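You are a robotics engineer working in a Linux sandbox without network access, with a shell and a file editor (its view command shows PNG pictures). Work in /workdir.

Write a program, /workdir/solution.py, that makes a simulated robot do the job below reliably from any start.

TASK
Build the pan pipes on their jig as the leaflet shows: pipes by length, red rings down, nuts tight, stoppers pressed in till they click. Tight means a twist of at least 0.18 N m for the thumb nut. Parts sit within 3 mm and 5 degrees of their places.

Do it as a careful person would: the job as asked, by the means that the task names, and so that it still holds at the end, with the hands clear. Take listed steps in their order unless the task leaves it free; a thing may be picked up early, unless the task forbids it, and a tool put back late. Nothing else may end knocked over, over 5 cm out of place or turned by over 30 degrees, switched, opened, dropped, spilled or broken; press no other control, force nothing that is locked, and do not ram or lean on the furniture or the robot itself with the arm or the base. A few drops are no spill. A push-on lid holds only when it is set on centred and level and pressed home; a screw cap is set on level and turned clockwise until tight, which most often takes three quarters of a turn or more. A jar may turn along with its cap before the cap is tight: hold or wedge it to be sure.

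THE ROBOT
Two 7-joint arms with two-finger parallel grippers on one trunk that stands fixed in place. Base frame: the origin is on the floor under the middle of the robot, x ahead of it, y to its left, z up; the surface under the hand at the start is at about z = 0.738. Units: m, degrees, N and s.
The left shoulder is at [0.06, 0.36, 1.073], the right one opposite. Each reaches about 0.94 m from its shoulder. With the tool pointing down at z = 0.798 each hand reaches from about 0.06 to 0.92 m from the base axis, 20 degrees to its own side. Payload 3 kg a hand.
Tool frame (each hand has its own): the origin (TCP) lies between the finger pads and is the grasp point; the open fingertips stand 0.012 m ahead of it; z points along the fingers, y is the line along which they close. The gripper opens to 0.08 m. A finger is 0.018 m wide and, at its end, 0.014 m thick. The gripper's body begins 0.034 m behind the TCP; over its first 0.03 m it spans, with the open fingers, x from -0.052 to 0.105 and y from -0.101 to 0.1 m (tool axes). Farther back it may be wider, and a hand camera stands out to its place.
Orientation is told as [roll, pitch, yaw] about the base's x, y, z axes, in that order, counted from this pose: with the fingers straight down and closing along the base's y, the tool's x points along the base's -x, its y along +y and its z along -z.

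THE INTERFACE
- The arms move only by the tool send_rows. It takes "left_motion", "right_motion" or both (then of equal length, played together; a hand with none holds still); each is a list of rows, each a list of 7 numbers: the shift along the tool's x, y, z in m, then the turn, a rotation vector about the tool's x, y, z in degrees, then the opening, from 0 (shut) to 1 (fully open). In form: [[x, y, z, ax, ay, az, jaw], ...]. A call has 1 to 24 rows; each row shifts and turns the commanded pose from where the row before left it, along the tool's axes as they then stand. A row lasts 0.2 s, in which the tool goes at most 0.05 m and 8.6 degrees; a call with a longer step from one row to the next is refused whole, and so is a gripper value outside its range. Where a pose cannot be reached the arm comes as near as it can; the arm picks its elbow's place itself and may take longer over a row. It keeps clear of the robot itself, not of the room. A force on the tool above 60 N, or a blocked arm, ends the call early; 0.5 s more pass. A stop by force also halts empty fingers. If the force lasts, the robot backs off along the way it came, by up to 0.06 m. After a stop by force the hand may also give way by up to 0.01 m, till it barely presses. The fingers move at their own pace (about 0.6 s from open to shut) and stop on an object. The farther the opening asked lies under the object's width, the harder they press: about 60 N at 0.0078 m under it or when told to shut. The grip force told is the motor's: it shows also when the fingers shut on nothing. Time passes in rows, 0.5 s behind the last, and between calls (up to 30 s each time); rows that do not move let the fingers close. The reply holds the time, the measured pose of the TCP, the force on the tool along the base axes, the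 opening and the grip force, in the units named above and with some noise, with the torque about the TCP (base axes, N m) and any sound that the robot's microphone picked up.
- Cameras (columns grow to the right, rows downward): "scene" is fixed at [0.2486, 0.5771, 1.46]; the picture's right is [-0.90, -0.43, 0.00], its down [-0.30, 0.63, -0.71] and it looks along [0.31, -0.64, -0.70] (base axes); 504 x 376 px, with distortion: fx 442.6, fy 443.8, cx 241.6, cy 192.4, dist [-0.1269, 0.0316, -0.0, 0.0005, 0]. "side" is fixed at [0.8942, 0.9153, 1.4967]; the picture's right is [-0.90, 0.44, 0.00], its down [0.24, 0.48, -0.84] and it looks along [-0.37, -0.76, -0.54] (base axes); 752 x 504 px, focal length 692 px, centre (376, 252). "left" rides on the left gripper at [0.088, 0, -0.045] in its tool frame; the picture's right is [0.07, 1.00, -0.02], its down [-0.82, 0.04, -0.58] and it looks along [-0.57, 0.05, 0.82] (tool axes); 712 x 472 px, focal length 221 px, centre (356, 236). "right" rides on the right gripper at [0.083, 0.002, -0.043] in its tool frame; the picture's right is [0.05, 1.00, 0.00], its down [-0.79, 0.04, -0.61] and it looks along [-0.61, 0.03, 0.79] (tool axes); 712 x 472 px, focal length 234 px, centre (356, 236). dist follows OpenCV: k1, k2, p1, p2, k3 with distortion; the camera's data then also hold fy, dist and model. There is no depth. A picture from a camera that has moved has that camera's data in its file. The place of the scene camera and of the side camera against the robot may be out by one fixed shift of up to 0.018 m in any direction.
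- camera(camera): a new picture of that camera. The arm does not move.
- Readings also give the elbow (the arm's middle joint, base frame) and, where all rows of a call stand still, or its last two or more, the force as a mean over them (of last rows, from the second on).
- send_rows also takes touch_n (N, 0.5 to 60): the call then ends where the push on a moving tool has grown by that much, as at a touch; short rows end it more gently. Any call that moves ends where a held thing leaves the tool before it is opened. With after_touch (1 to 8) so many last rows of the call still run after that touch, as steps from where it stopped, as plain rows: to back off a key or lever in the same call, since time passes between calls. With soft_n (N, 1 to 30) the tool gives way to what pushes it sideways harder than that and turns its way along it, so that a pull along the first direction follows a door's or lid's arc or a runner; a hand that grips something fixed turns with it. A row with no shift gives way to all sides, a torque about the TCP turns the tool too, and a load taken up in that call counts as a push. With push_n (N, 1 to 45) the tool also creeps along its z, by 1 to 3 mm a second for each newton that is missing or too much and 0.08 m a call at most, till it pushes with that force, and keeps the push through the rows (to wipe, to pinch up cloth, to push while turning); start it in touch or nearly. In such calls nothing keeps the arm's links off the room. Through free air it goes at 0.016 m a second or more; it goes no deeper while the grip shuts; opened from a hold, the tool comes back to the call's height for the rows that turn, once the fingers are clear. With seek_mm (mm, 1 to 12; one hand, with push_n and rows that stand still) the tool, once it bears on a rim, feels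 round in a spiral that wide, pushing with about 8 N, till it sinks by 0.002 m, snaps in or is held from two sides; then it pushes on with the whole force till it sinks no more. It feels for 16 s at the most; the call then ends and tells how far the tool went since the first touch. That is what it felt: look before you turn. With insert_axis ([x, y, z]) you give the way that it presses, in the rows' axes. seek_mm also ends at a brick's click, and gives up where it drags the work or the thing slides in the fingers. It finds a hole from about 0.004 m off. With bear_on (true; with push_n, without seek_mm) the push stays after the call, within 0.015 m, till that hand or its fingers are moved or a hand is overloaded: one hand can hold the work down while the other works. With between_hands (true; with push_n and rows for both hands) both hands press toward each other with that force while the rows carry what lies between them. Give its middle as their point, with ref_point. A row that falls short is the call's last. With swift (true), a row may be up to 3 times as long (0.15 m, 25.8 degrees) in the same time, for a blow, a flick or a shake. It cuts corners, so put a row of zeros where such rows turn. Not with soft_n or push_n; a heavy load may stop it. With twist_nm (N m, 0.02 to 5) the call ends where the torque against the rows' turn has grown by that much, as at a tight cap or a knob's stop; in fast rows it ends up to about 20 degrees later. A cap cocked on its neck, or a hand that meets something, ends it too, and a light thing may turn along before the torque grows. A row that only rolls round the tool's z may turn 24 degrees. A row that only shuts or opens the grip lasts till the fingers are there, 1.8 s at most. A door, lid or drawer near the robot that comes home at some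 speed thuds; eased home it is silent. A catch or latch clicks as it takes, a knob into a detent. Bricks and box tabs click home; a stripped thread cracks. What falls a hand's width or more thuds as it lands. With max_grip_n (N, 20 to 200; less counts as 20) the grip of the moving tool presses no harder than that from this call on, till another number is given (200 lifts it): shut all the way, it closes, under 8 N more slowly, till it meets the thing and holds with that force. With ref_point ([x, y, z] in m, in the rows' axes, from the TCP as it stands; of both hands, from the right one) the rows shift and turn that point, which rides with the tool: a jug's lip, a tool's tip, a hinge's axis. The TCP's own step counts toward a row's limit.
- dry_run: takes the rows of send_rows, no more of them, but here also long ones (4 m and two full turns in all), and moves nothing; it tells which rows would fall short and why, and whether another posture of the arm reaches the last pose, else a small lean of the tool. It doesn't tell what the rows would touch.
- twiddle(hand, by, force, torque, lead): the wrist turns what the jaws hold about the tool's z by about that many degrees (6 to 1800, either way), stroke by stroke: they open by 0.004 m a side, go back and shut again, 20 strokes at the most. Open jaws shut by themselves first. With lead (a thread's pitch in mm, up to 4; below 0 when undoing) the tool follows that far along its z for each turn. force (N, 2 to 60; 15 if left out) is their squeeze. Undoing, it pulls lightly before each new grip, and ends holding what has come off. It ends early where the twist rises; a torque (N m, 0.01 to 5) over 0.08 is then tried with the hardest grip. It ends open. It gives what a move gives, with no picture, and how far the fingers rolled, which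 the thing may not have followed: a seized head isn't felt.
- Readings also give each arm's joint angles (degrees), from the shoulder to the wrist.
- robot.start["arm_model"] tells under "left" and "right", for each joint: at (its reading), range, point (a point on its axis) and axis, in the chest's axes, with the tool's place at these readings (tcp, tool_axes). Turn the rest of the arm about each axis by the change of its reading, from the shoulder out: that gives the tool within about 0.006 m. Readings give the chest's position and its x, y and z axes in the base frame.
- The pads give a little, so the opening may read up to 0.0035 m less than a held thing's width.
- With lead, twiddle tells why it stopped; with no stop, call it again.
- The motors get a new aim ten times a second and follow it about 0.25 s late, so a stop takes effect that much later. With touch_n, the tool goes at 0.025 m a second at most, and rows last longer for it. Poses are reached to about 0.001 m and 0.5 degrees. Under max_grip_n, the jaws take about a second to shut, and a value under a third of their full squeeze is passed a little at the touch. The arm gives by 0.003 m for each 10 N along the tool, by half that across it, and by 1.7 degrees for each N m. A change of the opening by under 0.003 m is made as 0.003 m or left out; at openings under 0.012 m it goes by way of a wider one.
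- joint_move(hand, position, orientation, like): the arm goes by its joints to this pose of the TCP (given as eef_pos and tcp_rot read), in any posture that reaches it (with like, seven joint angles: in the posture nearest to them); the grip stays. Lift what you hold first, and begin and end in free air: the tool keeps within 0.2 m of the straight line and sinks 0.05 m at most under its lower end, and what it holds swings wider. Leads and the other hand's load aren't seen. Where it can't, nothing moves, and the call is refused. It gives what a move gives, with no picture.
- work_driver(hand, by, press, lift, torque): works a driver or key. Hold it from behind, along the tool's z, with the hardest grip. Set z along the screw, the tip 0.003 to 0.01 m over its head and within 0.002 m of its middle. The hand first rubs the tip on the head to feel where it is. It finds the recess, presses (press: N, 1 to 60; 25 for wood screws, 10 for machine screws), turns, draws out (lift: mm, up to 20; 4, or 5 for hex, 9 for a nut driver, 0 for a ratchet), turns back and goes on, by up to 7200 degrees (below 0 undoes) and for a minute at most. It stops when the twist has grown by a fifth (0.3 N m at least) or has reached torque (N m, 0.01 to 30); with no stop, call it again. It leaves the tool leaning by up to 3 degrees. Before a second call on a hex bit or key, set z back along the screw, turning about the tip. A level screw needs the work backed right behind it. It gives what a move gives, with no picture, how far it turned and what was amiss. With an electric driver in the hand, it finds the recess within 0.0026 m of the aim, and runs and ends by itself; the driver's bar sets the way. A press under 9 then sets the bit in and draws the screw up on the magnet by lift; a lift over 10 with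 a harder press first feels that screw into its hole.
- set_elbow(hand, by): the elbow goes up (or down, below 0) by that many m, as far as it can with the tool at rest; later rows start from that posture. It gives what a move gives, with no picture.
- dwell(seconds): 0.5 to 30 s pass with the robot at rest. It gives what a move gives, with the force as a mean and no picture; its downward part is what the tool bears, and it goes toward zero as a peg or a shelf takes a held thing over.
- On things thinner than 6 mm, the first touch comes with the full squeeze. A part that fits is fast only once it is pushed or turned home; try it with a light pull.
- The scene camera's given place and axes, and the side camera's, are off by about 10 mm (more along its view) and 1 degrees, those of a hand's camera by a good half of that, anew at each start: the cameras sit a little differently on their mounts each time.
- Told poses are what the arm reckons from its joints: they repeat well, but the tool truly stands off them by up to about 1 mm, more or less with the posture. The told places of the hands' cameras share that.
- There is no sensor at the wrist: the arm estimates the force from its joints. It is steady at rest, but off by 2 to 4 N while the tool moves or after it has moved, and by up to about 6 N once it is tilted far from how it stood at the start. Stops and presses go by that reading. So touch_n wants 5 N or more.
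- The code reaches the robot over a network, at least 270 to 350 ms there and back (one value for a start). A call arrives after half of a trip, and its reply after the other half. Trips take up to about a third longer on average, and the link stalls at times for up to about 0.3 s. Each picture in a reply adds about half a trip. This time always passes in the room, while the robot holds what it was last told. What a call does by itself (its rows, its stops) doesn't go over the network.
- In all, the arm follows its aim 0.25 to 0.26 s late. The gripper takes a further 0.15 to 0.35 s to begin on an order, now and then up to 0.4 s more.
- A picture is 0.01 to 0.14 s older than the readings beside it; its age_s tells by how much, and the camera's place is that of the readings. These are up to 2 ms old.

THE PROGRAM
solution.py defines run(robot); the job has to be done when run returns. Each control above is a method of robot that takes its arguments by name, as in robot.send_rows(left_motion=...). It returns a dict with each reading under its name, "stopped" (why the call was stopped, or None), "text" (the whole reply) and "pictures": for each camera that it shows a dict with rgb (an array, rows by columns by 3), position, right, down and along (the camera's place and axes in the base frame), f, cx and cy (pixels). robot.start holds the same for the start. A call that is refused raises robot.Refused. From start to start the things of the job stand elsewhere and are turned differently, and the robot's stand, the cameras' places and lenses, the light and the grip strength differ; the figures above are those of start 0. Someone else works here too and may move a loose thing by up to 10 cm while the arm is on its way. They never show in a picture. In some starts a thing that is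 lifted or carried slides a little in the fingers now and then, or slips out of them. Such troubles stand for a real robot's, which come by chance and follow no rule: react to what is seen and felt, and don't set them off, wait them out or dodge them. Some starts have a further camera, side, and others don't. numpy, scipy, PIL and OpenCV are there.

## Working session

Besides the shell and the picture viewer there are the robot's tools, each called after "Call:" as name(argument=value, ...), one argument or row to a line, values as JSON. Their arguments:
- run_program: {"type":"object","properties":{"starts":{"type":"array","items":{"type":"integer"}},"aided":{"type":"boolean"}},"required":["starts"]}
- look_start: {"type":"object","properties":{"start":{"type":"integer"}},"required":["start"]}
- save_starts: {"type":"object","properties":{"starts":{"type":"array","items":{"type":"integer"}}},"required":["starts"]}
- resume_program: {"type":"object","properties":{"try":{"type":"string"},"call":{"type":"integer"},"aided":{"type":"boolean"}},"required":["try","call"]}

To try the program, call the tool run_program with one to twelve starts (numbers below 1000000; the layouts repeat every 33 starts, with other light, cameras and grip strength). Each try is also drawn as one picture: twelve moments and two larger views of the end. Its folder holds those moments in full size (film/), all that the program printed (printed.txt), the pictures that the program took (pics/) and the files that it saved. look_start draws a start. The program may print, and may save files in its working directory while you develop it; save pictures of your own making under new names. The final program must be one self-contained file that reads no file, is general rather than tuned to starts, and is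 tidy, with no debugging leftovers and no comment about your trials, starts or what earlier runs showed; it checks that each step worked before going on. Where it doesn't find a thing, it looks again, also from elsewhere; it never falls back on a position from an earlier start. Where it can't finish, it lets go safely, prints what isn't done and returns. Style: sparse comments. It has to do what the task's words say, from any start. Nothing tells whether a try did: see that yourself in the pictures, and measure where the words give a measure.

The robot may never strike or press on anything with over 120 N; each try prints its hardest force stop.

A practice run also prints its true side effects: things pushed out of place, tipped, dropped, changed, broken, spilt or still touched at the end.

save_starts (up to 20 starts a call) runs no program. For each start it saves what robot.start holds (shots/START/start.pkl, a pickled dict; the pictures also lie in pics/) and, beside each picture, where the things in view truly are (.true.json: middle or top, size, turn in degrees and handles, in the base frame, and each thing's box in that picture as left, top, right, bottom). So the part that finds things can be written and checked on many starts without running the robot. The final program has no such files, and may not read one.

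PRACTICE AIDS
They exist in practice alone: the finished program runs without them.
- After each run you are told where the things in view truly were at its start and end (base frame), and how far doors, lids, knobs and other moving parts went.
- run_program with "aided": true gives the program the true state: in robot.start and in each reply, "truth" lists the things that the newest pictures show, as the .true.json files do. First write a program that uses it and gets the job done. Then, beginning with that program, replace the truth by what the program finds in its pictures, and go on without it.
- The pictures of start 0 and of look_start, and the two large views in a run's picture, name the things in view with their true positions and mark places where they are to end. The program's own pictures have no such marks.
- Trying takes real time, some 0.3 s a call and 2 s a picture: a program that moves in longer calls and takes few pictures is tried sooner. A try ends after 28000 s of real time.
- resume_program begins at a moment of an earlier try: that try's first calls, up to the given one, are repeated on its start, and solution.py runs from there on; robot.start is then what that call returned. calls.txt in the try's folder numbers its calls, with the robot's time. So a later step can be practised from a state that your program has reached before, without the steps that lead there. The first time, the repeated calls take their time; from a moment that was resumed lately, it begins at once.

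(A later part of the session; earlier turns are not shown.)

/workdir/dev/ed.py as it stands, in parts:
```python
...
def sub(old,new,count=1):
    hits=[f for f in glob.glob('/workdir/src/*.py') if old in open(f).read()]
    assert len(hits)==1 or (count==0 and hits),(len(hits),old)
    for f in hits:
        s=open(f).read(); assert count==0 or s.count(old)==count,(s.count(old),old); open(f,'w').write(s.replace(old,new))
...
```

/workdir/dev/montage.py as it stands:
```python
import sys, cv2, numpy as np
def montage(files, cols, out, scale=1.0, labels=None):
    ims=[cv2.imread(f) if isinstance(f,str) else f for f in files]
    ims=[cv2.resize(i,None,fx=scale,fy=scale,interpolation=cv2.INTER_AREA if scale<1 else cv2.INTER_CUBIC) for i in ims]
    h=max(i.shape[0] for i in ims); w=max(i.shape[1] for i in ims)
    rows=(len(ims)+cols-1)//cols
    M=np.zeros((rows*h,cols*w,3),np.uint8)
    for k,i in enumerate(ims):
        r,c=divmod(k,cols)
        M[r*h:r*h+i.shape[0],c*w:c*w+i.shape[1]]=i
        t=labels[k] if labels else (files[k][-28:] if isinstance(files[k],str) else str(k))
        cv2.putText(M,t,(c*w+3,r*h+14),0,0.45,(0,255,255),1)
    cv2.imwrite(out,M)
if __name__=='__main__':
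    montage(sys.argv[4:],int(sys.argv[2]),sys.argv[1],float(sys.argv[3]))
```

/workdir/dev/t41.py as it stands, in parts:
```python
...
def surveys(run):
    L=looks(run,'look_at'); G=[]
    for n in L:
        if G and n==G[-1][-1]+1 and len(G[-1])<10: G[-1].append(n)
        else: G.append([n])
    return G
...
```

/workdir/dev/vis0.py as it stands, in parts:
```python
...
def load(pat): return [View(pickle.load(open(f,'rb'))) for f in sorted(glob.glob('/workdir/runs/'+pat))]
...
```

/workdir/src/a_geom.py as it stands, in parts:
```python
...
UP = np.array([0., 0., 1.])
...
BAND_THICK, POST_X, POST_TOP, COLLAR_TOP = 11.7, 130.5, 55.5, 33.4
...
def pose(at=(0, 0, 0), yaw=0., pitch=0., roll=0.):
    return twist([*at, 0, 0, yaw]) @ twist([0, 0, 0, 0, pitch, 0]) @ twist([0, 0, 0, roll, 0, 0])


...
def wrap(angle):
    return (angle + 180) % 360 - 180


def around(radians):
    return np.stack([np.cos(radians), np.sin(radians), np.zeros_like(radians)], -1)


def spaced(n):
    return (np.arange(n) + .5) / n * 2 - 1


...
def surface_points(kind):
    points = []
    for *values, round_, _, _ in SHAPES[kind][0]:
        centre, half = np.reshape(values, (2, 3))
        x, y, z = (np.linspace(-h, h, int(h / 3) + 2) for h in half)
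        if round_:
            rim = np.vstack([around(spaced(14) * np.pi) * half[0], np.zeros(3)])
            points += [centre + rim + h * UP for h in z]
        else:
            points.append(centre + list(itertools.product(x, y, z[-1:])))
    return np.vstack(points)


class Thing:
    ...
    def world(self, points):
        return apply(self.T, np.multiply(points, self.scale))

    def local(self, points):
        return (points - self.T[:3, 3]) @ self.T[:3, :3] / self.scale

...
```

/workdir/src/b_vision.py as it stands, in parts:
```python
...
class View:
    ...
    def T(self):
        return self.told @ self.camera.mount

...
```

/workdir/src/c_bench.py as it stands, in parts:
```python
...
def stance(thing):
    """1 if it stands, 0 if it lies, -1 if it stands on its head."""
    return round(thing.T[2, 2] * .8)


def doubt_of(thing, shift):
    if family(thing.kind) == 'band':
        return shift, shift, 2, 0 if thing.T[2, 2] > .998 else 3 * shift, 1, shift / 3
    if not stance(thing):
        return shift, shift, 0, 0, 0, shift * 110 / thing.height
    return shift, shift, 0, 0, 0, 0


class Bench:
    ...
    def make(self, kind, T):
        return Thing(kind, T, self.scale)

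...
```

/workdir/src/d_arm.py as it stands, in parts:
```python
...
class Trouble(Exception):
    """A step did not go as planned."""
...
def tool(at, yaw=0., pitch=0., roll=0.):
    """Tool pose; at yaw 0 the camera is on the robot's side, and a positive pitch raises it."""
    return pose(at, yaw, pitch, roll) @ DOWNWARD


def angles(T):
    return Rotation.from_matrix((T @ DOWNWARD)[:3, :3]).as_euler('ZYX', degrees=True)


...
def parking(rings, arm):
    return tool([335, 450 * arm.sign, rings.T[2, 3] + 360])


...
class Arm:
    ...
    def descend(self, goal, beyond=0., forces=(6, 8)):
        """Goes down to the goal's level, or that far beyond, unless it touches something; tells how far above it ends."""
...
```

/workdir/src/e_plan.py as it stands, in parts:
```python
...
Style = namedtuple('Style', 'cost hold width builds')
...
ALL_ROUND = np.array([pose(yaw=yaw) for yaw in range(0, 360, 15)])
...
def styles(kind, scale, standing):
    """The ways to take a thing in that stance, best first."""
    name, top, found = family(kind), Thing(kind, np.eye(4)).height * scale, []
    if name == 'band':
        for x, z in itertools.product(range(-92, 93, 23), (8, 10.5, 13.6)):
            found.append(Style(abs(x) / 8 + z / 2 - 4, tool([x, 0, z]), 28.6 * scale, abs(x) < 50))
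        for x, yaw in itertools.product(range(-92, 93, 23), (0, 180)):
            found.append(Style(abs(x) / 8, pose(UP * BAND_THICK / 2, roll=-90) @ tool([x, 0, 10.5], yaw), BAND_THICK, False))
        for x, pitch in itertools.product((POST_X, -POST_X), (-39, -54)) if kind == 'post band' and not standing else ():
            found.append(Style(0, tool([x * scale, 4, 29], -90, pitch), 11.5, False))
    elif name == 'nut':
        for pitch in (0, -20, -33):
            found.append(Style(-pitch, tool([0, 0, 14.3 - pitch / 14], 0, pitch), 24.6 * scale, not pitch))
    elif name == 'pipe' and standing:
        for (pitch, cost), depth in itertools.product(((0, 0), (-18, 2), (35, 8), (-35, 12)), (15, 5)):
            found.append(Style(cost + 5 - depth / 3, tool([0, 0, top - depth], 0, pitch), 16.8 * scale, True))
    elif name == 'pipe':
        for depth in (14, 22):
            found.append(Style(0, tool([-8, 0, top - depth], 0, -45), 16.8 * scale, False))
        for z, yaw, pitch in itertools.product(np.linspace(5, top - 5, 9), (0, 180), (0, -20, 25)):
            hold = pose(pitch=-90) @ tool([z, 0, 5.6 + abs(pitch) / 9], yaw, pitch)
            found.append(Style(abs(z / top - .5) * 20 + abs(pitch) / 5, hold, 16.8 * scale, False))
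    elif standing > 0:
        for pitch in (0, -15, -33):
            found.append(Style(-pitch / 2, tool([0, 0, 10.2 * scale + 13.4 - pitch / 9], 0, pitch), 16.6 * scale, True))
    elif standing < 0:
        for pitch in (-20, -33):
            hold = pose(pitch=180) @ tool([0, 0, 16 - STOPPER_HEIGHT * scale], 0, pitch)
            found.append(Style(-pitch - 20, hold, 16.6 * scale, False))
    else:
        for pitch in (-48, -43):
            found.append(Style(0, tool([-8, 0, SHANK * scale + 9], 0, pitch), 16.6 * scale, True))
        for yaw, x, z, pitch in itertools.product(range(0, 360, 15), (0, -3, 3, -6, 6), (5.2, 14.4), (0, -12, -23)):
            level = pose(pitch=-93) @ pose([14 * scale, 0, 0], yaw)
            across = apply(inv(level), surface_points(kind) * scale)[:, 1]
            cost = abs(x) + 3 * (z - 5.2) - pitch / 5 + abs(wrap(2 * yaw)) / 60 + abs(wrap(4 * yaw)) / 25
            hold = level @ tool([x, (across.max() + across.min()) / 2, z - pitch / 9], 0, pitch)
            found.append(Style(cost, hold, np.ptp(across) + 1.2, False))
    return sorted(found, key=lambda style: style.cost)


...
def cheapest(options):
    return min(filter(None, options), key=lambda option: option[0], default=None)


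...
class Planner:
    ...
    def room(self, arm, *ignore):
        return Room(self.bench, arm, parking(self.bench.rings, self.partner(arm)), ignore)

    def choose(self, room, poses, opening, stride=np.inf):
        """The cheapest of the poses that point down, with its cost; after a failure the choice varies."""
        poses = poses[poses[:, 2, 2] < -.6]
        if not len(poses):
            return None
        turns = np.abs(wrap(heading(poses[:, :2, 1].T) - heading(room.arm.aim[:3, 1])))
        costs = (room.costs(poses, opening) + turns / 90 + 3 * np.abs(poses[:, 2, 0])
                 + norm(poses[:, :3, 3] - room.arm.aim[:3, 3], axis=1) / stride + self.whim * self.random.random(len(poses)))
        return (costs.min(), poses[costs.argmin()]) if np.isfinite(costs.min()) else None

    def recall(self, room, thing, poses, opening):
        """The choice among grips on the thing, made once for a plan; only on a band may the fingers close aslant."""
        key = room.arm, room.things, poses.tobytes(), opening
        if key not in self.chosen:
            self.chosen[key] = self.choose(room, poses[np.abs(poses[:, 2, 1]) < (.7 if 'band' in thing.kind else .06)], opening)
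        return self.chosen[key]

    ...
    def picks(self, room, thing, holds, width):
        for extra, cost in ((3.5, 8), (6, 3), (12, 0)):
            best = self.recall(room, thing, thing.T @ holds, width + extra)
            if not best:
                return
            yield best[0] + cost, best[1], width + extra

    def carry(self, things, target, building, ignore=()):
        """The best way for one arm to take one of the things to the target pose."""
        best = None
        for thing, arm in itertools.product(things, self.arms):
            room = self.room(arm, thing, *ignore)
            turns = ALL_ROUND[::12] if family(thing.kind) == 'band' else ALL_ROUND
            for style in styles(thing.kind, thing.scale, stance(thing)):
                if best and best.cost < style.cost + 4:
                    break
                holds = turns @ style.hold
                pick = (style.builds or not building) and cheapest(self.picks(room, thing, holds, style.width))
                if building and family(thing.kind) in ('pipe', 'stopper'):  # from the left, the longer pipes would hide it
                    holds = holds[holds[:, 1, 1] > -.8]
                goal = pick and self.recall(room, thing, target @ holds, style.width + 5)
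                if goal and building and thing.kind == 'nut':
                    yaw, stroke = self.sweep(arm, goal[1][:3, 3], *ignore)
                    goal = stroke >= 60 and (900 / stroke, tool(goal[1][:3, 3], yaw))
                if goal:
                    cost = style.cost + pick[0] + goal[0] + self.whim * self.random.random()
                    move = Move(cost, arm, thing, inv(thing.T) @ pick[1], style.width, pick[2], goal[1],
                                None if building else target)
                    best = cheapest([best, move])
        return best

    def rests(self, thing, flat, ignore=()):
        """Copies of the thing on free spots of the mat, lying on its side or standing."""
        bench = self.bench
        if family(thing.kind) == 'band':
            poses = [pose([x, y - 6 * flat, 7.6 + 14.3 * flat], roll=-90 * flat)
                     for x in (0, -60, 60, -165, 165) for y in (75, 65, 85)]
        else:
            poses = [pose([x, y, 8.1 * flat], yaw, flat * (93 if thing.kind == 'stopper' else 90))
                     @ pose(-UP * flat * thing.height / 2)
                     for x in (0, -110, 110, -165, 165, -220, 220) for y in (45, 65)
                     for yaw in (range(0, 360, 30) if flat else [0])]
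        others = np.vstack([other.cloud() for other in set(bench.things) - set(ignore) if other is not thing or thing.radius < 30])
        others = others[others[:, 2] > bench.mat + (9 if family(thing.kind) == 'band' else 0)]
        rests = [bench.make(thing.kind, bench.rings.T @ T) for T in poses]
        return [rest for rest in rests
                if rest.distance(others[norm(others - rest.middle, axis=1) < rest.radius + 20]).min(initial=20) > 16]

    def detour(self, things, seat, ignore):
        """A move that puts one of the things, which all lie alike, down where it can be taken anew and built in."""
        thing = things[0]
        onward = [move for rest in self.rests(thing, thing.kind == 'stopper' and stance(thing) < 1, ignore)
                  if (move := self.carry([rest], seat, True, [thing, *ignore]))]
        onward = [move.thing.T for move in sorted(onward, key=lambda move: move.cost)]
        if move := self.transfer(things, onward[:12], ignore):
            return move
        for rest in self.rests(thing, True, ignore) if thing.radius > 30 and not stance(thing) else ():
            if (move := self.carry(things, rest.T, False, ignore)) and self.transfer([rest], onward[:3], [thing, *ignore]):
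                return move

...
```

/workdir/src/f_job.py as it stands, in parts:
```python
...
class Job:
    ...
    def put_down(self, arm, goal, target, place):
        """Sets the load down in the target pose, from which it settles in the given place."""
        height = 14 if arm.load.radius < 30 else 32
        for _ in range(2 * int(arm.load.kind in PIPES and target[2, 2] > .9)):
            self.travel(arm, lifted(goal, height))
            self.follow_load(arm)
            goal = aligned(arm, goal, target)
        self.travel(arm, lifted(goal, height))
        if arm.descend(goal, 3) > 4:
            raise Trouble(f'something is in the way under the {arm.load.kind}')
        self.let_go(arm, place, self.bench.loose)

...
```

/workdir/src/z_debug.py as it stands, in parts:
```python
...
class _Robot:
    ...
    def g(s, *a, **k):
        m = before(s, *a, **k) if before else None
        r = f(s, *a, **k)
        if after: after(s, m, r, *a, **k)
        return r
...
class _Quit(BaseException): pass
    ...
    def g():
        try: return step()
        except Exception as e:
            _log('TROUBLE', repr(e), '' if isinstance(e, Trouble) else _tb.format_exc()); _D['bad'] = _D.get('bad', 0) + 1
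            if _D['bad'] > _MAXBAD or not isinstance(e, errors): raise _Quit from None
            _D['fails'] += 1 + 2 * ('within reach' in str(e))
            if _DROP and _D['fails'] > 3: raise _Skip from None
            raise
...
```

```bash
cd /workdir; cat src/z_debug.py; cd dev; cat build.py ed.py t43.py t8.py t11.py; cat dr
```

```text
import pickle as _pk, time as _tm, base64 as _b64, traceback as _tb
np.set_printoptions(precision=2, suppress=True, linewidth=200)
cv2.setNumThreads(1)
_D = dict(n=0, calls=0, job=None, t=0, t0=_tm.time(), truth={})
def _log(*a): print('%6.1f #%d' % (_D['t'], _D['calls']), *a, file=open('log.txt', 'a'))
def _p(T): return '[%.1f %.1f %.1f | %.1f %.1f %.1f]' % (*T[:3, 3], *angles(T))
def _d(a, b): s = inv(a) @ b; return np.r_[s[:3, 3], Rotation.from_matrix(s[:3, :3]).as_rotvec(degrees=True)]
def _state(j):
    b = j.bench
    if not b: return None
    return dict(rings=(b.rings.T, b.scale), built=[(t.kind, t.T) for t in b.built], loose=[(t.kind, t.T) for t in b.loose],
                held=[(t.kind, t.T) for t in b.held], cams={a.side: (a.camera.mount, a.camera.gain) for a in j.arms},
                parts={s.name: b.built.index(t) for s, t in j.parts.items() if t in b.built})
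_DRY = 0
def _drop(r, name, k):
    arm = _D.get('carry')
    if not (_DROP and arm and arm.load and name == 'send_rows' and list(k) == [arm.side + '_motion']): return None
    rng = _D.setdefault('rng', np.random.default_rng([_DROP['seed'], int(abs(arm.load.T[0, 3]) * 10)]))
    if _D['drops'] >= np.ceil(_DROP[family(arm.load.kind)]): return None
    rows = k[arm.side + '_motion']
    for i, row in enumerate(rows[:21]):
        if rng.random() < norm(row[:3]) * 2 * _DROP[family(arm.load.kind)] ** .5:
            tail = (rows[i:i + 2] + [[0] * 7] * 2)[:3]
            r.send_rows(**{arm.side + '_motion': rows[:i] + [x[:6] + [(arm.gap + 9) / 80] for x in tail]})
            R = r.send_rows(**{arm.side + '_motion': [[0] * 7] * 3}); _D['calls'] += 1
            if R[arm.side + '_finger_gap'] < .005:
                R['stopped'] = 'harness: the held thing left the tool'; _D['drops'] += 1; _D['fails'] = 0
                _log('  DROP', arm.load.kind, _D['job'].bench.rings.local(np.array(R[arm.side + '_eef_pos']) * 1000).round().tolist())
            else: R['stopped'] = 'harness: caught again'
            return R
class _Robot:
    def __init__(s, r): s.r, s.start, s.Refused = r, r.start, r.Refused
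    def __getattr__(s, name):
        def call(**k):
            R = _drop(s.r, name, k) or getattr(s.r, name)(**k); _D['calls'] += 1; _D['t'] = R.get('time', _D['t'])
            if name == 'dry_run':
                _D['calls'] -= _DRY
                if 'short' in R['text']: _log('  DRY', R['text'][:170].replace('\n', ' '))
            elif name == 'camera':
                _D['pic'] = R['pictures'][k['camera']]; _D['tr'] = R.get('truth')
            else:
                h = 'left' if 'left_motion' in k or k.get('hand') == 'left' else 'right'; rows = k.get(h + '_motion', [])
                _log('   .', h[0], len(rows), {a: b for a, b in k.items() if 'motion' not in a} or '', np.array(R[h + '_eef_pos']) * 1000, R[h + '_tcp_rot'][::-1],
                     'F', R[h + '_ft_force'], 'Tz', R[h + '_ft_torque'][2], 'gap %.1f' % (R[h + '_finger_gap'] * 1000), R[h + '_grasp_force'],
                     (R['stopped'] or '')[11:75], R.get('heard') or '', [l[:260] for l in R['text'].split('\n') if 'short' in l or 'reach' in l] or '')
            return R
        return call
def _wrap(cls, name, before=None, after=None):
    f = getattr(cls, name)
    def g(s, *a, **k):
        m = before(s, *a, **k) if before else None
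        r = f(s, *a, **k)
        if after: after(s, m, r, *a, **k)
        return r
    setattr(cls, name, g)
def _look(arm, m, v):
    P = dict(_D['pic']); P['rgb'] = cv2.imencode('.png', v.rgb)[1]
    _pk.dump(dict(pic=P, side=arm.side, T=arm.T, gap=arm.gap, state=_state(_D['job']), truth=_D['tr'], call=_D['calls']), open('v%03d.pkl' % _D['n'], 'wb'))
    v.n = _D['n']; _log('  look v%03d' % _D['n'], arm.side, _tb.extract_stack()[-3].name); _D['n'] += 1
_wrap(Arm, 'look', None, _look)
def _true(t):
    L = _D.get('tr') or []; L = L['things'] if isinstance(L, dict) else L
    e = sorted((t.middle - np.array(x['centre']) * 1000 for x in L if 'centre' in x), key=norm)
    return 'err %s' % e[0] if e and norm(e[0]) < 12 else ''
_wrap(Planner, 'plan', lambda s, *a: _tm.time(), lambda s, t, m, *a: _log(' PLAN %.0fs' % (_tm.time() - t), m and (m.arm.side, m.thing.kind, stance(m.thing), 'cost %.0f' % m.cost, 'at', s.bench.rings.local(m.thing.middle).round().tolist(), _p(m.thing.T @ m.hold), 'open %.1f' % m.opening, 'build' if m.rest is None else 'rest', _p(m.goal))))
_wrap(Job, 'follow_load', lambda s, arm: arm.grasp, lambda s, g, r, arm: _log('  load moved', _d(inv(arm.grasp), inv(g)), 'tip', (arm.grasp - g)[:3, 3], 'score', np.array(_D['fits'][-2:]), _true(arm.load)))
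_wrap(Bench, 'follow_work', lambda s, v: s.jig.T, lambda s, T, r, v: _log('  work moved', r, _d(T, s.jig.T), '%.2f' % _D['fits'][-1], _true(s.built[:3][-1])))
_wrap(Bench, 'follow_top', lambda s, p, x, v: p.T, lambda s, T, r, p, x, v: _log('  top moved', _d(T, p.T)[:3], '%.2f' % _D['fits'][-1]))
_wrap(Bench, 'check', None, lambda s, m, r, v: r and _log('  GONE', [(t.kind, s.rings.local(t.middle).round().tolist()) for t in r]))
_wrap(Bench, 'search', lambda s, *a, **k: list(s.loose), lambda s, m, r, *a, **k: _log('  search', [(t.kind, stance(t), s.rings.local(t.middle).round().tolist()) for t in s.loose if t not in m], 'missing', s.missing))
_wrap(Bench, 'add', lambda s, t: t in s.loose, lambda s, m, r, t: not m and t in s.loose and _D['calls'] > 50 and all(o.kind != t.kind or norm(o.middle - t.middle) > 6 for o in _D.get('old', [])) and _log('  FOUND', t.kind, s.rings.local(t.middle).round().astype(int).tolist(), 'yaw %.0f tilt %.0f' % (heading((inv(s.rings.T) @ t.T)[:3, 0 if 'band' in t.kind else 2]), np.degrees(np.arccos(t.T[2, 2] * .99999)))))
_wrap(Bench, 'is_seated', None, lambda s, m, r, t, v: _log('  seated' if r else '  NOT SEATED', t.kind, '%.2f' % _D['fits'][-1], _true(t)))
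_wrap(Arm, 'descend', None, lambda s, m, r, g, *a: _log('  descend left %.1f' % r, 'off', (s.T - g)[:2, 3]))
_wrap(Job, 'pick', lambda s, mv: mv.thing.T, lambda s, T, r, mv: _log('  picked', r, r and _d(T, s.origin), 'gap %.1f of %.1f' % (mv.arm.gap, mv.width)))
_wrap(Job, 'insert', None, lambda s, m, r, arm, g, seat: _log('  inserted', r, _d(aligned(arm, arm.T, s.target(seat)) @ arm.grasp, arm.load.T)))
_wrap(Arm, 'follow', None, lambda s, m, r, P, *a, **k: apart(P[-1], s.T, 3, 2) and _log('  MISSED', _p(P[-1]), _p(s.T), s.read('joint angles'), s.reply['text'][-300:].replace('\n', ' ')))
_wrap(Job, 'tour', None, lambda s, m, r, arm, rings: _log('  CAMERA', _d(np.eye(4), arm.camera.mount), 'rings', rings.T[:3, 3], '%.2f' % heading(rings.T[:3, 0]), '%.4f' % rings.scale))
_wrap(Job, 'survey_anew', lambda s: _D.update(old=list(s.bench.loose)), lambda s, m, r: _D.update(old=[]))
_wrap(Arm, 'rub', None, lambda s, m, r, *a: _log('  rub'))
_wrap(Arm, 'push', None, lambda s, m, r, fl: _log('  pushed %.1f' % (r - fl - 6), s.snapped))
def _swing(arm):
    _, w, _ = arm.posture(arm.T); ax = unit(w[0] - arm.shoulder); e = arm.read('elbow') * 1000 - arm.shoulder
    return heading([e @ unit(UP - ax * ax[2]), e @ unit(np.cross(UP, ax))])
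_wrap(Job, 'travel', None, lambda s, m, r, arm, *a, **k: abs(_swing(arm)) > 25 and _log('  SWING %.0f' % _swing(arm), arm.read('joint angles').round()))
_wrap(Arm, 'fold', lambda s, g: s.read('joint angles').round(), lambda s, m, r, g: _log('  fold', m, s.read('joint angles').round()))
_wrap(Arm, 'wrench', None, lambda s, m, r, a: _log('  wrench %.2f' % r))
_fit = fit
def fit(*a, **k):
    r = _fit(*a, **k); _D['fits'] = _D.get('fits', [])[-3:] + [r]; return r
_cal = calibrate
def calibrate(*a):
    r = _cal(*a); _log('  rms %.2f' % r, len(a[0])); return r
class _Quit(BaseException): pass
_attempt = Job.attempt
def _att(s, name, step, errors):
    _log('STEP', name, 'real %.0fs' % (_tm.time() - _D['t0']))
    _pk.dump((name, _state(s)), open('s%04d.pkl' % _D['calls'], 'wb'))
    def g():
        try: return step()
        except Exception as e:
            _log('TROUBLE', repr(e), '' if isinstance(e, Trouble) else _tb.format_exc()); _D['bad'] = _D.get('bad', 0) + 1
            if _D['bad'] > _MAXBAD or not isinstance(e, errors): raise _Quit from None
            _D['fails'] += 1 + 2 * ('within reach' in str(e))
            if _DROP and _D['fails'] > 3: raise _Skip from None
            raise
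    _D['drops'] = _D['fails'] = 0
    if name.startswith('fit the stopper') and all(x.name != name[-6:] for x in s.parts): return True
    try: return _attempt(s, name, g, errors)
    except _Skip:
        _log('SKIP', name, s.bench.missing)
        if 'band' in name: raise _Quit from None
        s.recover(); s.bench.held += [s.bench.make(k, np.eye(4)) for k in s.bench.missing]
        return True
class _Skip(BaseException): pass
_bi = Job.build_in
def _bi2(s, move, seat):
    _D['carry'] = move.arm
    try: return _bi(s, move, seat)
    finally: _D['carry'] = None
Job.build_in = _bi2
Job.attempt = _att
_steps = Job.steps
def _st(s):
    _D['job'] = s; L = list(_steps(s))
    if _RESUME:
        _D['calls'], (name, S) = _pk.loads(_b64.b64decode(_RESUME))
        b = s.bench = Bench(Thing('rings', *S['rings'])); s.planner = Planner(b, s.arms)
        b.built, b.loose = ([b.make(*x) for x in S[k]] for k in ('built', 'loose')); b.jig = b.built[0]
        for a in s.arms: a.camera.mount, a.camera.gain = S['cams'][a.side]
        seats = {x.name: x for x in BAND_SEATS + NUT_SEATS + PIPE_SEATS + STOPPER_SEATS}
        s.parts = {seats[k]: b.built[i] for k, i in S['parts'].items()}
        L = L[[n for n, _ in L].index(name):]
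    return L[:[n for n, _ in L].index(_STOP)] + L[-1:] if _STOP else L
Job.steps = _st
_run = run
def run(robot):
    try: _run(_Robot(robot))
    except _Quit: print('QUIT')
    _log('END real %.0fs' % (_tm.time() - _D['t0']))
# usage: build.py [final] [resume=TRY:CALL] [stop="step name"] [bad=N] [drop=band,nut,pipe,stopper,seed]
import sys,glob,pickle,base64
o=dict(a.split('=',1) if '=' in a else (a,1) for a in sys.argv[1:])
src='\n\n'.join(open(f).read() for f in sorted(glob.glob('/workdir/src/[a-y]_*.py')))
if 'final' not in o:
    r=''
    if 'resume' in o:
        t,c=o['resume'].split(':'); r=base64.b64encode(pickle.dumps((int(c),pickle.load(open(f'/workdir/runs/{t}/s{int(c):04d}.pkl','rb'))))).decode()
    d=dict(zip(('band','nut','pipe','stopper','seed'),eval(o['drop']))) if 'drop' in o else None
    src+=f"\n\n_DROP={d!r}\n_RESUME={r!r}\n_STOP={o.get('stop')!r}\n_MAXBAD={int(o.get('bad',25))}\n"+open('/workdir/src/z_debug.py').read()
compile(src,'s','exec'); open('/workdir/solution.py','w').write(src); print(len(src.splitlines()),'lines')
import glob
def sub(old,new,count=1):
    hits=[f for f in glob.glob('/workdir/src/*.py') if old in open(f).read()]
    assert len(hits)==1 or (count==0 and hits),(len(hits),old)
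    for f in hits:
        s=open(f).read(); assert count==0 or s.count(old)==count,(s.count(old),old); open(f,'w').write(s.replace(old,new))
def cut(a,b,new):
    hits=[f for f in glob.glob('/workdir/src/[a-y]*.py') if a in open(f).read()]; assert len(hits)==1,(len(hits),a)
    s=open(hits[0]).read(); i=s.index(a); j=s.index(b,i+1) if b else len(s); open(hits[0],'w').write(s[:i]+new+s[j:])
# dry play of the recovery after a recorded survey: RUN:survey:kind
from t41 import *
import t8, t41
t41.VERB=0
def play(b,kind,seat,ign=()):
    A=[Arm(t8.R,'right'),Arm(t8.R,'left')]; P=Planner(b,A)
    for a in A: a.aim=parking(b.rings,a)
    for n in range(6):
        t0=time.time(); m=P.plan(kind,seat,*ign)
        if not m: print('  NONE %.0fs'%(time.time()-t0)); return
        loc=lambda T:(b.rings.local(T[:3,3]).round().tolist(),angles(T).round().tolist())
        print('  %.0fs'%(time.time()-t0),m.arm.side,m.thing.kind,'c%.0f'%m.cost,loc(m.thing.T@m.hold),'w%.0f'%m.width,'->',loc(m.goal),'build' if m.rest is None else '')
        if m.rest is None: return
        m.thing.T=m.rest
SEATS={s.kind:s for s in BAND_SEATS+NUT_SEATS+PIPE_SEATS}
if __name__=='__main__':
  for a in sys.argv[1:]:
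    run,k,kind=a.split(':'); f=f'/tmp/b_{run}_{k}.pkl'; G=surveys(run)[int(k)]; b=lv(run,G[0])[1]
    if not os.path.exists(f):
        V=[lv(run,n)[0] for n in G]; b.search_fallen(V[:4]); b.search(V); pickle.dump([(t.kind,t.T) for t in b.loose],open(f,'wb'))
    b.loose=[b.make(*x) for x in pickle.load(open(f,'rb'))]; s=SEATS[kind]; print(a)
    play(b,kind,pose(b.jig.world([s.x,0,s.z]),heading(b.jig.T[:3,0])))
from lib import *
cv2.setNumThreads(1)
class R: start={f'{h}_{k}':v for h in('left','right') for k,v in(('eef_pos',[.5,0,1]),('tcp_rot',[0,0,0]),('finger_gap',.08))}
Arm.manages=lambda s,p:True
def bench(st):
    f=f'/workdir/dev/bench{st}.pkl'
    if not os.path.exists(f):
        V,r=load5(st); fit([r],V[2:9],(1,1,1,0,0,.3,.5)); B=Bench(r); B.search([V[2],V[7],V[8],V[9],V[15],V[16],V[17]])
        pickle.dump((r.T,r.scale,[(t.kind,t.T) for t in B.loose]),open(f,'wb'))
    T,s,L=pickle.load(open(f,'rb')); return T,s,L
def play(T,s,L,M=np.eye(4)):
    B=Bench(Thing('rings',M@T,s)); B.loose=[B.make(k,M@t) for k,t in L]; A=[Arm(R,'right'),Arm(R,'left')]; P=Planner(B,A)
    for a in A: a.aim=parking(B.rings,a)
    J=B.jig.T; steps=[('post band',[0,0,32]),('plain band',[0,0,65.7]),('nut',[-130.7,0,77.4]),('nut',[130.7,0,77.4])]+[(k,[x,0,20.7]) for k,x in zip(PIPES,HOLES_X)]+[('stopper',[x,0,20.7+l-SHANK]) for l,x in zip(PIPES.values(),HOLES_X)]
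    out=[]
    for i,(k,at) in enumerate(steps):
        seat=J@pose(np.array(at)*s); ign=[B.built[i-7]] if k=="stopper" else [B.built[1]] if k=="nut" else []; t0=time.time(); txt=''
        for n in range(5):
            m=P.plan(k,seat,*ign)
            if not m: txt+='NONE'; th=[t for t in B.loose if t.kind==k][0]; B.loose.remove(th); th.T=seat; B.built.append(th); break
            a=m.arm; a.aim=shifted(m.thing.T@m.hold,30*UP); B.loose.remove(m.thing); a.load=m.thing; a.grasp=inv(m.hold)
            try: nr=len(P.room(a).way_to(shifted(m.goal,UP*(66 if k in PIPES and m.rest is None else 30)),m.opening))
            except Trouble:
                nr=-1; r=P.room(a); g=shifted(m.goal,UP*(66 if k in PIPES and m.rest is None else 30)); print('  NR',a.side,a.aim[:3,3],angles(a.aim),g[:3,3],angles(g),a.posture([a.aim,g])[0],list(r.gaps([a.aim,g],m.opening,r.points)))
                for h in ():
                    Q=between(at_level(a.aim,max(a.aim[2,3],g[2,3])+h),shifted(g,UP*h)); print('    ',a.posture(Q)[0].round(),np.round(list(r.gaps(Q,m.opening,r.points))))
            a.load=None; a.aim=m.goal; y,p,_=angles(m.goal)
            txt+=(m.thing.kind+':' if m.thing.kind!=k else '')+'%s%.0f/%.0f c%.0f'%(a.side[0].upper(),y,p,m.cost)+(' NOROUTE' if nr<0 else '')+('>' if m.rest is not None else '')
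            if m.rest is None: m.thing.T=seat; B.built.append(m.thing); break
            m.thing.T=m.rest; B.loose.append(m.thing)
        out.append(txt+(' %.0fs'%(time.time()-t0) if time.time()-t0>4 else ''))
    return out
if __name__=='__main__':
  for st in map(int,sys.argv[1:]):
    T,s,L=bench(st); o=play(T,s,L); print(st,T[:2,3].round(),'rests',sum(x.count('>') for x in o),[(i,x) for i,x in enumerate(o) if 'NO' in x or max(map(int,re.findall(r' c(\d+)',x)))>22],flush=True)
# initial search on recorded tours
from lib import *
from truth import things as TT
cv2.setNumThreads(1)
NM={'cane pipe':'pipe','thumb nut':'nut','pipe stopper':'stopper','post band':'band','plain band':'band'}
def rep(name,st,B,t):
    err={}
    for x in TT(st):
        if x['name'] in NM: err[NM[x['name']]]=max(err.get(NM[x['name']],0),min([round(norm(l.middle-np.array(x['centre'])*1000)) for l in B.loose if family(l.kind)==NM[x['name']]] or [999]))
    print(name,'missing',B.missing,err,'%.0fs'%(time.time()-t),flush=True)
for a in sys.argv[1:]:
    if a.isdigit():
        st=int(a); V,r=load5(st); fit([r],V[2:9],(1,1,1,0,0,.3,.5)); B=Bench(r); U=[V[2],V[7],V[8],V[9],V[15],V[16],V[17]]
    else:
        st=int(a.split('start')[1]); U=[lv(a,n) for n in ((1,4,6,7,8,11,13,14) if a<'010' else (1,4,6,7,8,9,12,14,15,16))]; B=U[0][1]; B.loose=[]; U=[u[0] for u in U]
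    t=time.time(); B.search(U); rep(a,st,B,t)
#!/usr/bin/env python3
# dr RUN... : one line per drop (only the troubled ones unless -a)
import sys,re,glob,collections
C=collections.Counter()
for run in sorted(r for a in sys.argv[1:] if a!='-a' for r in glob.glob('/workdir/runs/'+a)):
  out=[];cur=None
  for l in open(run+'/log.txt'):
    w=l.split()
    if len(w)<3 or not w[1].startswith('#'): continue
    k=w[2]
    if k=='STEP': cur=None; step=' '.join(w[5:-2]).replace('stopper of pipe','stop'); drop=''
    elif k=='DROP': drop=re.sub(r'\.0| ','',l[l.index('['):].strip())
    elif k=='TROUBLE' and 'Slip' in l: cur=[f"{w[1]} {step} {drop or 'REAL'}:"]; out.append(cur); drop=''
    elif k in('TROUBLE','SKIP'):
        if cur is None: cur=[f"{w[1]} {step}:"]; out.append(cur)
        cur.append('!'+l[l.index('(')+2:].strip().replace('the ','')[:34] if k=='TROUBLE' else '!SKIP')
    elif cur is None: continue
    elif k=='look' and w[-1]=='look_at':
        if cur[-1][0]=='v': cur[-1]+='*'
        else: cur.append(w[3])
    elif k=='FOUND' and sum('@' in c for c in cur)<4: cur.append(w[3][:3]+'@'+re.sub(r' ','',l[l.index('['):].strip()).replace('yaw','y').replace('tilt','t'))
    elif k=='PLAN':
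        m=re.search(r"\('(\w)\w+', '([\w ]+)', (-?\d), 'cost (\d+)'.*'(build|rest|drag)'",l); cur.append((f"c{m[4]}"+('' if m[5]=='build' else m[5][0]+':'+m[2][:3])) if m else 'None')
    elif k=='GONE': cur.append('GONE')
    elif k=='NOT': cur.append('UNSEATED')
  print('==',run[14:],l.strip()[:60])
  for c in out:
    s=' '.join(c); bad='!' in s; C[c[0].split()[2 if 'nut' in c[0] else 1][:4],'SKIP' if 'SKIP' in s else 'ok']+=1
    if bad or '-a' in sys.argv: print(s[:260]+(' ..SKIP' if 'SKIP' in s[255:] else ''))
print(sorted(C.items()))
```

```bash
cd /workdir/dev && cp -r ../src src_020 && python3 - <<'E'
from ed import *
sub("for y in (75, 65, 85)]","for y in (75, 70, 65)]")
sub("""        if arm.descend(goal, 3) > 4:
            raise Trouble(f'something""","""        if arm.descend(goal, 3) > height - 10:
            raise Trouble(f'something""")
sub("""        for x, yaw in itertools.product(range(-92, 93, 23), (0, 180)):
            found.append(Style(abs(x) / 8, pose(UP * BAND_THICK / 2, roll=-90) @ tool([x, 0, 10.5], yaw), BAND_THICK, False))
""","""        for x, yaw, (roll, z) in itertools.product(range(-92, 93, 23), (0, 180), ((90, 10.5), (15, 4), (15, 7.7), (30, 5), (45, 5))):
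            width = around(np.radians(roll)) @ (28.6, BAND_THICK, 0) * scale
            found.append(Style(abs(x) / 8 + roll % 90 / 3, pose(UP * BAND_THICK / 2, roll=-roll) @ tool([x, 0, z], yaw), width, False))
""")
sub("""        for pitch in (0, -15, -33):
            found.append(Style(-pitch / 2""","""        for pitch in (0, -15, -28, -33, -41):
            found.append(Style(-pitch / 2""")
sub("""        for pitch in (-20, -33):
            hold = pose(pitch=180)""","""        for pitch in (-20, -28, -35):
            hold = pose(pitch=180)""")
sub("(5.2, 14.4), (0, -12, -23)):","(5.2, 14.4), (0, -12, -23, -35)):")
sub("cost = abs(x) + 3 * (z - 5.2) - pitch / 5 + abs(wrap(2 * yaw)) / 60","cost = abs(x) + (z - 5.2) * (3 + 2 * (yaw % 180 != 90)) - pitch / 5 + abs(wrap(2 * yaw)) / 60")
sub("around(spaced(14) * np.pi) * half[0]","around(spaced(max(14, int(2.5 * half[0]))) * np.pi) * half[0]")
sub("+ turns / 90 + 3 * np.abs(poses[:, 2, 0])","+ turns / 90 + np.abs(poses[:, 2, :2]) @ (3, 12)")
sub("""made once for a plan; only on a band may the fingers close aslant.""","""made once for a plan; only on a long one may the fingers close aslant.""")
sub("(.7 if 'band' in thing.kind else .06)","(.7 if thing.radius > 30 else .06)")
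sub("""            for style in styles(thing.kind, thing.scale, stance(thing)):
""","""            for style in styles(thing.kind, thing.scale, 0 if leans(thing) and not building else stance(thing)):
""")
sub("if thing.radius > 30 and not stance(thing) else ():","if leans(thing) else ():")
sub('''def doubt_of(''','''def leans(thing):
    return thing.radius > 30 and abs(thing.T[2, 2]) < .985


def doubt_of(''')
E
cat lib.py; export OMP_NUM_THREADS=1; (python3 t43.py "020_start16:1:post band" "020_start18:0:post band" &  python3 t43.py "020_start5:1:post band" "020_start19:1:post band"; wait); ./dr '020*'
```

```text
import glob,pickle,time,sys,os
sys.path.insert(0,'/workdir/dev')
exec('\n\n'.join(open(f).read() for f in sorted(glob.glob('/workdir/src/[a-y]_*.py'))))
from montage import montage
np.set_printoptions(precision=2,suppress=True,linewidth=170)
_FLIP=np.diag([-1.,1,-1,1])
def mkcam(cal=None):
    c=Camera()
    if cal is not None: c.mount=twist(np.r_[cal[:3]*1000,np.degrees(cal[3:6])])
    return c
def loadv(pat,cams):
    V=[]
    for f in sorted(glob.glob('/workdir/runs/'+pat)):
        P=pickle.load(open(f,'rb')); h='left' if '_left_' in f else 'right'; r=P['readings']
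        T=pose(np.array(r[h+'_eef_pos'])*1000,*r[h+'_tcp_rot'][::-1])@_FLIP
        v=View(P,cams[h],hand_thing(T,r[h+'_finger_gap']*1000)); v.side=h; v.name=os.path.basename(f)[:-4]; v.truth=P.get('truth'); V.append(v)
    return V
def bgr(a): return np.ascontiguousarray(np.clip(a,0,255).astype(np.uint8)[...,::-1])
def draw(v,things,scene=(),k=3,m=25,crop=True,size=None):
    g=v.camera.gain if v.camera.gain is not None else 1.2
    uv=np.vstack([Trace([t],v,list(scene)+list(things)).uv for t in things]+[np.zeros((0,2))])
    if size and len(uv): k=float(np.clip(size/(np.ptp(uv,axis=0).max()+14),.3,8)); m=int(7*k)
    im=cv2.resize(bgr(v.rgb*g*1.1),None,fx=k,fy=k,interpolation=cv2.INTER_CUBIC); uv=(uv+.5)*k-.5
    for u in uv: cv2.circle(im,tuple(int(round(x)) for x in u),1 if k>1.5 else 0,(255,255,0),-1)
    if crop and len(uv):
        lo=np.maximum(uv.min(0).astype(int)-m,0); hi=uv.max(0).astype(int)+m; im=im[lo[1]:hi[1],lo[0]:hi[0]]
    elif crop: im=cv2.resize(im,(150,100))
    return cv2.rotate(im,cv2.ROTATE_180)
CAL5=pickle.load(open('/workdir/dev/cal5.pkl','rb')); FR=pickle.load(open('/workdir/dev/frames.pkl','rb'))
STARTS=[1,3,4,7,8,14,17,18,33,36,43,67]
def load5(st):
    cams={h:mkcam(CAL5[st,h]) for h in('left','right')}
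    V=loadv(f'005_start{st}/p*.pkl',cams); c,u,s=FR[st]
    rings=Thing('rings',pose(np.array(c)*1000-[0,0,10.2*s],heading(u)),s)
    for h in cams:
        g=rings.world([(x,y,0) for x in range(-200,201,10) for y in range(-50,51,10)])
        cams[h].gain=128/np.median(np.vstack([sample(v.rgb,v.project(g[v.shows(g)])) for v in V if v.side==h and 'cal' in v.name]),0)
    return V,rings
def load0(pat):
    cams={h:mkcam(np.load(f'/workdir/dev/cal0_{h}.npy')) for h in('left','right')}
    C=loadv('004_start0/p0[01][02]*cal.pkl',cams)
    rings=Thing('rings',pose([603.2,-24.1,747.7],82.78)@pose([0,100,0]),.975)
    for h in cams:
        g=rings.world([(x,y,0) for x in range(-200,201,10) for y in range(-50,51,10)])
        cams[h].gain=128/np.median(np.vstack([sample(v.rgb,v.project(g[v.shows(g)])) for v in C if v.side==h]),0)
    return loadv(pat,cams),rings
def drawm(v,things,scene=(),size=300):
    T=Trace(list(things),v,scene); uv=T.uv
    w=T.weight; T.weight=np.eye(len(uv)); sc=T.match()[0]
    k=float(np.clip(size/(np.ptp(uv,axis=0).max()+10),.3,10)); m=int(5*k)
    lo=np.maximum(uv.min(0).astype(int)-5,0); hi=uv.max(0).astype(int)+6
    im=cv2.resize(bgr(v.rgb*v.camera.gain*1.2)[lo[1]:hi[1],lo[0]:hi[0]],None,fx=k,fy=k,interpolation=cv2.INTER_CUBIC)
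    for u,s in zip((uv-lo+.5)*k-.5,sc): cv2.circle(im,tuple(int(round(x)) for x in u),1,(255,255,0) if s>.5 else (0,255,255) if s>.25 else (255,0,255),-1)
    return cv2.rotate(im,cv2.ROTATE_180)
def mkbench(S):
    b=Bench(Thing('rings',*S['rings'])); b.built,b.loose,b.held=([b.make(*x) for x in S[k]] for k in('built','loose','held')); b.jig=b.built[0]; return b
def lv(run,n,S=None):
    P=pickle.load(open(f'/workdir/runs/{run}/v{n:03d}.pkl','rb')); P['pic']['rgb']=cv2.imdecode(P['pic']['rgb'],1)
    S=S or P['state'] or pickle.load(open(sorted(glob.glob(f'/workdir/runs/{run}/s*.pkl'))[1],'rb'))[1]
    c=Camera(); c.mount,c.gain=S['cams'][P['side']]; v=View(P['pic'],c,hand_thing(P['T'],P['gap'])); v.side=P['side']; v.truth=P['truth']; v.tool=P['T']; v.gap=P['gap']
    return v,mkbench(S)
def full(v,things=(),scene=(),k=1): return draw(v,list(things),scene,k=k,crop=False)
import re
def looks(run,who,step=''):
    out=[];cur=''
    for l in open(f'/workdir/runs/{run}/log.txt'):
        if ' STEP ' in l: cur=l
        m=re.search(r'look v(\d+) \w+ '+who,l)
        if m and step in cur: out.append(int(m[1]))
    return out
def truths(v): return v.truth['things'] if isinstance(v.truth,dict) else v.truth
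def crop(v,p,things=(),scene=(),r=45,k=3):
    c=v.project(np.array(p)[None])[0].astype(int)
    im=cv2.copyMakeBorder(cv2.rotate(full(v,things,scene,k=k),cv2.ROTATE_180),*[r*k]*4,cv2.BORDER_CONSTANT)
    return cv2.rotate(im[c[1]*k:(c[1]+2*r)*k,c[0]*k:(c[0]+2*r)*k],cv2.ROTATE_180)
020_start16:1:post band
  1s right post band c8 ([76.0, -52.0, 32.0], [-7.0, 12.0, -0.0]) w12 -> ([295.0, 61.0, 40.0], [-8.0, -24.0, 0.0]) 
  0s right post band c9 ([164.0, 65.0, 18.0], [82.0, 0.0, 0.0]) w29 -> ([-1.0, -103.0, 42.0], [82.0, 0.0, 0.0]) build
020_start18:0:post band
  1s right post band c6 ([-84.0, -45.0, 34.0], [8.0, 6.0, -0.0]) w12 -> ([37.0, 62.0, 41.0], [7.0, -24.0, 0.0]) 
  0s left post band c9 ([167.0, 66.0, 18.0], [-83.0, 0.0, 0.0]) w28 -> ([0.0, -103.0, 42.0], [-83.0, 0.0, 0.0]) build
020_start5:1:post band
  0s left post band c23 ([118.0, 61.0, 16.0], [-98.0, -0.0, -5.0]) w30 -> ([189.0, 74.0, 21.0], [86.0, 0.0, 15.0]) 
  0s right post band c9 ([166.0, 76.0, 18.0], [86.0, 0.0, 0.0]) w28 -> ([0.0, -102.0, 42.0], [86.0, 0.0, 0.0]) build
020_start19:1:post band
  1s right post band c13 ([179.0, 61.0, 30.0], [170.0, 21.0, 0.0]) w12 -> ([36.0, 62.0, 41.0], [-9.0, -24.0, 0.0]) 
  0s right post band c9 ([167.0, 66.0, 18.0], [81.0, 0.0, 0.0]) w28 -> ([-0.0, -103.0, 42.0], [81.0, 0.0, 0.0]) build
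== 020_start16 401.0 #178 END real 424s
#83 post band [-55,-40,71]: v023********* pip@[-232,-90,40]y0t0 pip@[-300,-83,81]y0t0 pip@[-319,-130,67]y0t0 pip@[238,-55,51]y0t0 c22r:pos !grip missed post band') c21r:pos !grip missed post band') c26r:pos c46r:pos !grip missed post band') !SKIP
== 020_start18 580.2 #244 END real 638s
#59 post band [32,-67,69]: v020********* pos@[69,1,15]y3t109 c15r:pos GONE sto@[96,-12,8]y23t93 sto@[96,-12,8]y23t93 c13r:pos !something is in way under post ban v033********* pip@[325,-114,101]y0t0 c28r:pos c26r:pos c18 GONE v048********* None !no post band i ..SKIP
== 020_start19 3371.5 #1600 END real 3450s
#702 pipe 4 [13,-78,276]: v106********* pip@[7,-58,56]y-100t41 pip@[7,-58,56]y-100t41 None !no pipe 4 is within reach') !SKIP
#1357 stop 7: !fingers were stopped on way to sto c32r:sto !fingers were stopped on way to sto v216********* sto@[47,-13,8]y-160t93 sto@[151,-38,8]y-81t93 sto@[151,-38,8]y-81t93 sto@[47,-13,8]y-160t93 c33r:sto c20 c24
#1502 stop 8 [-89,-69,190]: v237 sto@[-83,-74,32]y-81t180 sto@[-83,-74,32]y-81t180 c66r:sto !grip missed stopper') v240********* sto@[49,-14,8]y-113t93 sto@[-83,-74,32]y0t0 c80r:sto !grip missed stopper') c56r:sto !grip missed stopper') !SKIP
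== 020_start5 245.1 #119 END real 339s
#80 post band [135,44,70]: v022********* pip@[326,-112,90]y0t0 pip@[323,-48,40]y0t0 pip@[270,-76,61]y0t0 pip@[-328,-54,51]y0t0 None !no post band is within reach') !SKIP
[(('nut', 'ok'), 2), (('pipe', 'SKIP'), 1), (('pipe', 'ok'), 5), (('plai', 'ok'), 3), (('post', 'SKIP'), 3), (('post', 'ok'), 4), (('stop', 'SKIP'), 1), (('stop', 'ok'), 6)]
```

```bash
cd /workdir/dev && export OMP_NUM_THREADS=1; cat t41.py | head -40; python3 - <<'E'
from t41 import *
for r in ('020_start19','019_start11','019_start6','019_start7','018_start6','018_start7','018_start11'):
    try: print(r,[(i,g[0],len(g)) for i,g in enumerate(surveys(r))])
    except Exception as e: print(r,e)
E
ls /tmp/b_*
```

```text
# search on recorded surveys: RUN [which survey]
from lib import *
cv2.setNumThreads(1)
def surveys(run):
    L=looks(run,'look_at'); G=[]
    for n in L:
        if G and n==G[-1][-1]+1 and len(G[-1])<10: G[-1].append(n)
        else: G.append([n])
    return G
def lost_before(run,n):
    for l in open(f'/workdir/runs/{run}/log.txt'):
        if ' . ' in l: last=l
        if 'slipped' in l: hit=last
        if f'look v{n:03d}' in l: break
    a=re.findall(r'\[([^\]]*)\]',hit); p=[float(x) for x in a[0].split()]; y=float(a[1].split(',')[0])
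    return pose(p,y)
br=Bench.best_reading
def dbg(s,r,v):
    c,t=br(s,r,v)
    if c>.8 and VERB: print('   ',t.kind,'%.2f'%c,'ev %.0f'%s.evidence(t,v),s.rings.local(t.middle).round(),Rotation.from_matrix((inv(s.rings.T)@t.T)[:3,:3]).as_euler('ZYX',degrees=True).round())
    return c,t
Bench.best_reading=dbg; VERB=1
import warnings; warnings.simplefilter('ignore')
if __name__=='__main__':
  ims=[]
  for a in sys.argv[1:]:
    run,k=a.split(':'); G=surveys(run)[int(k)]; V=[lv(run,n)[0] for n in G]; b=lv(run,G[0])[1]; print(run,G,b.missing)
    old=list(b.loose); t=time.time(); b.search_fallen(V[:4]); b.search(V); new=[x for x in b.loose if x not in old]; print('  %.0fs'%(time.time()-t),b.missing)
    for x in new: ims+=[draw(v,[x],b.things,size=330) for v in b.best_views(x,V)]
  if ims: montage(ims,3,'m.png')
020_start19 [(0, 19, 1), (1, 22, 10), (2, 42, 1), (3, 45, 10), (4, 57, 1), (5, 66, 1), (6, 74, 1), (7, 82, 2), (8, 91, 2), (9, 106, 10), (10, 118, 2), (11, 127, 10), (12, 149, 4), (13, 160, 1), (14, 171, 1), (15, 183, 1), (16, 190, 3), (17, 198, 10), (18, 216, 10), (19, 237, 1), (20, 240, 10)]
019_start11 [(0, 76, 10), (1, 86, 10), (2, 96, 2)]
019_start6 [(0, 19, 1), (1, 63, 2), (2, 82, 10), (3, 92, 10), (4, 102, 10)]
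019_start7 [(0, 20, 10), (1, 30, 10), (2, 40, 10), (3, 50, 10), (4, 60, 10), (5, 70, 10), (6, 80, 10), (7, 90, 10), (8, 100, 10)]
018_start6 [Errno 2] No such file or directory: '/workdir/runs/018_start6/log.txt'
018_start7 [Errno 2] No such file or directory: '/workdir/runs/018_start7/log.txt'
018_start11 [Errno 2] No such file or directory: '/workdir/runs/018_start11/log.txt'
/tmp/b_019_start11_0.pkl
/tmp/b_019_start6_2.pkl
/tmp/b_019_start7_0.pkl
/tmp/b_020_start16_1.pkl
/tmp/b_020_start18_0.pkl
/tmp/b_020_start19_1.pkl
/tmp/b_020_start5_1.pkl
```

```bash
cd /workdir/dev && export OMP_NUM_THREADS=1; ./dr '019*'; (python3 t43.py "020_start19:9:pipe 4" "019_start7:0:post band" &  python3 t43.py "019_start11:0:pipe 6" "019_start6:2:pipe 6"; wait)
```

```text
== 019_start11 1294.2 #631 END real 1391s
#527 pipe 8: !pipe 8 slipped out of fingers') v076* None !no pipe 8 is within reach') v078********* None !no pipe 8 is within reach') None !no pipe 8 is within reach') None !no pipe 8 is within reach') v088********* None !no pipe 8 is within reach') None !no p
== 019_start13 1672.9 #887 END real 1915s
== 019_start15 2464.3 #1270 END real 2795s
== 019_start4 1871.1 #963 END real 2057s
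#715 stop 4: !stopper slipped out of fingers') v102 c14
== 019_start6 1322.5 #657 END real 1335s
#55 post band: !post band slipped out of fingers') v019 c16
#417 pipe 4: !pipe 4 slipped out of fingers') v063* c16
#520 pipe 6: !pipe 6 slipped out of fingers') v082********* None !no pipe 6 is within reach') v092********* None !no pipe 6 is within reach') None !no pipe 6 is within reach') None !no pipe 6 is within reach') v102********* None !no pipe 6 is within reach') No
== 019_start7 982.7 #474 END real 788s
#58 post band: !post band slipped out of fingers') v020********* None !no post band is within reach') v030******************* None !no post band is within reach') v050********* None !no post band is within reach') v060********* None !no post band is within rea
== 019_start8 1713.1 #886 END real 1942s
== 019_start9 2082.9 #1003 END real 2240s
#793 stop 6: !fingers were stopped on way to sto c23r:sto !stopper slipped out of fingers') v117********* c24r:sto c24
[(('pipe', 'ok'), 3), (('post', 'ok'), 2), (('stop', 'ok'), 2)]
019_start11:0:pipe 6
  NONE 0s
019_start6:2:pipe 6
  1s right pipe 6 c11 ([-35.0, -69.0, 106.0], [15.0, -18.0, 0.0]) w16 -> ([-34.0, -102.0, 106.0], [90.0, -18.0, 0.0]) build
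020_start19:9:pipe 4
  NONE 0s
019_start7:0:post band
  1s right post band c11 ([-43.0, -36.0, 25.0], [91.0, 0.0, -1.0]) w12 -> ([165.0, 75.0, 32.0], [90.0, 0.0, 0.0]) 
  1s right post band c22 ([35.0, 98.0, 26.0], [180.0, 36.0, 0.0]) w12 -> ([35.0, 74.0, 40.0], [180.0, -39.0, 0.0]) 
  0s right post band c9 ([165.0, 70.0, 18.0], [90.0, 0.0, 0.0]) w29 -> ([-0.0, -102.0, 42.0], [90.0, 0.0, 0.0]) build
```

```bash
cd /workdir/dev && export OMP_NUM_THREADS=1; ./cv 3 020_start19:106:7,-58,56:70:pipe 020_start19:107:7,-58,56:70:pipe 020_start19:108:7,-58,56:70:pipe; python3 - <<'E'
from t43 import *
run='020_start19'; G=surveys(run)[9]; b=lv(run,G[0])[1]; b.loose=[b.make(*x) for x in pickle.load(open('/tmp/b_020_start19_9.pkl','rb'))]
t=[x for x in b.loose if x.kind=='pipe 4'][0]
print(b.rings.local(t.world([[0,0,0],[0,0,t.height]])), [x.kind for x in b.built])
A=[Arm(t8.R,'right'),Arm(t8.R,'left')]; P=Planner(b,A)
for a in A:
    a.aim=parking(b.rings,a); room=P.room(a,t)
    for st in (1,0):
      for s in styles(t.kind,t.scale,st):
        p=cheapest(P.picks(room,t,ALL_ROUND@s.hold,s.width))
        if p: print(a.side,st,s.hold[:3,3],p[0],angles(p[1]))
E
```

```text
Traceback (most recent call last):
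  File "<stdin>", line 3, in <module>
IndexError: list index out of range
```

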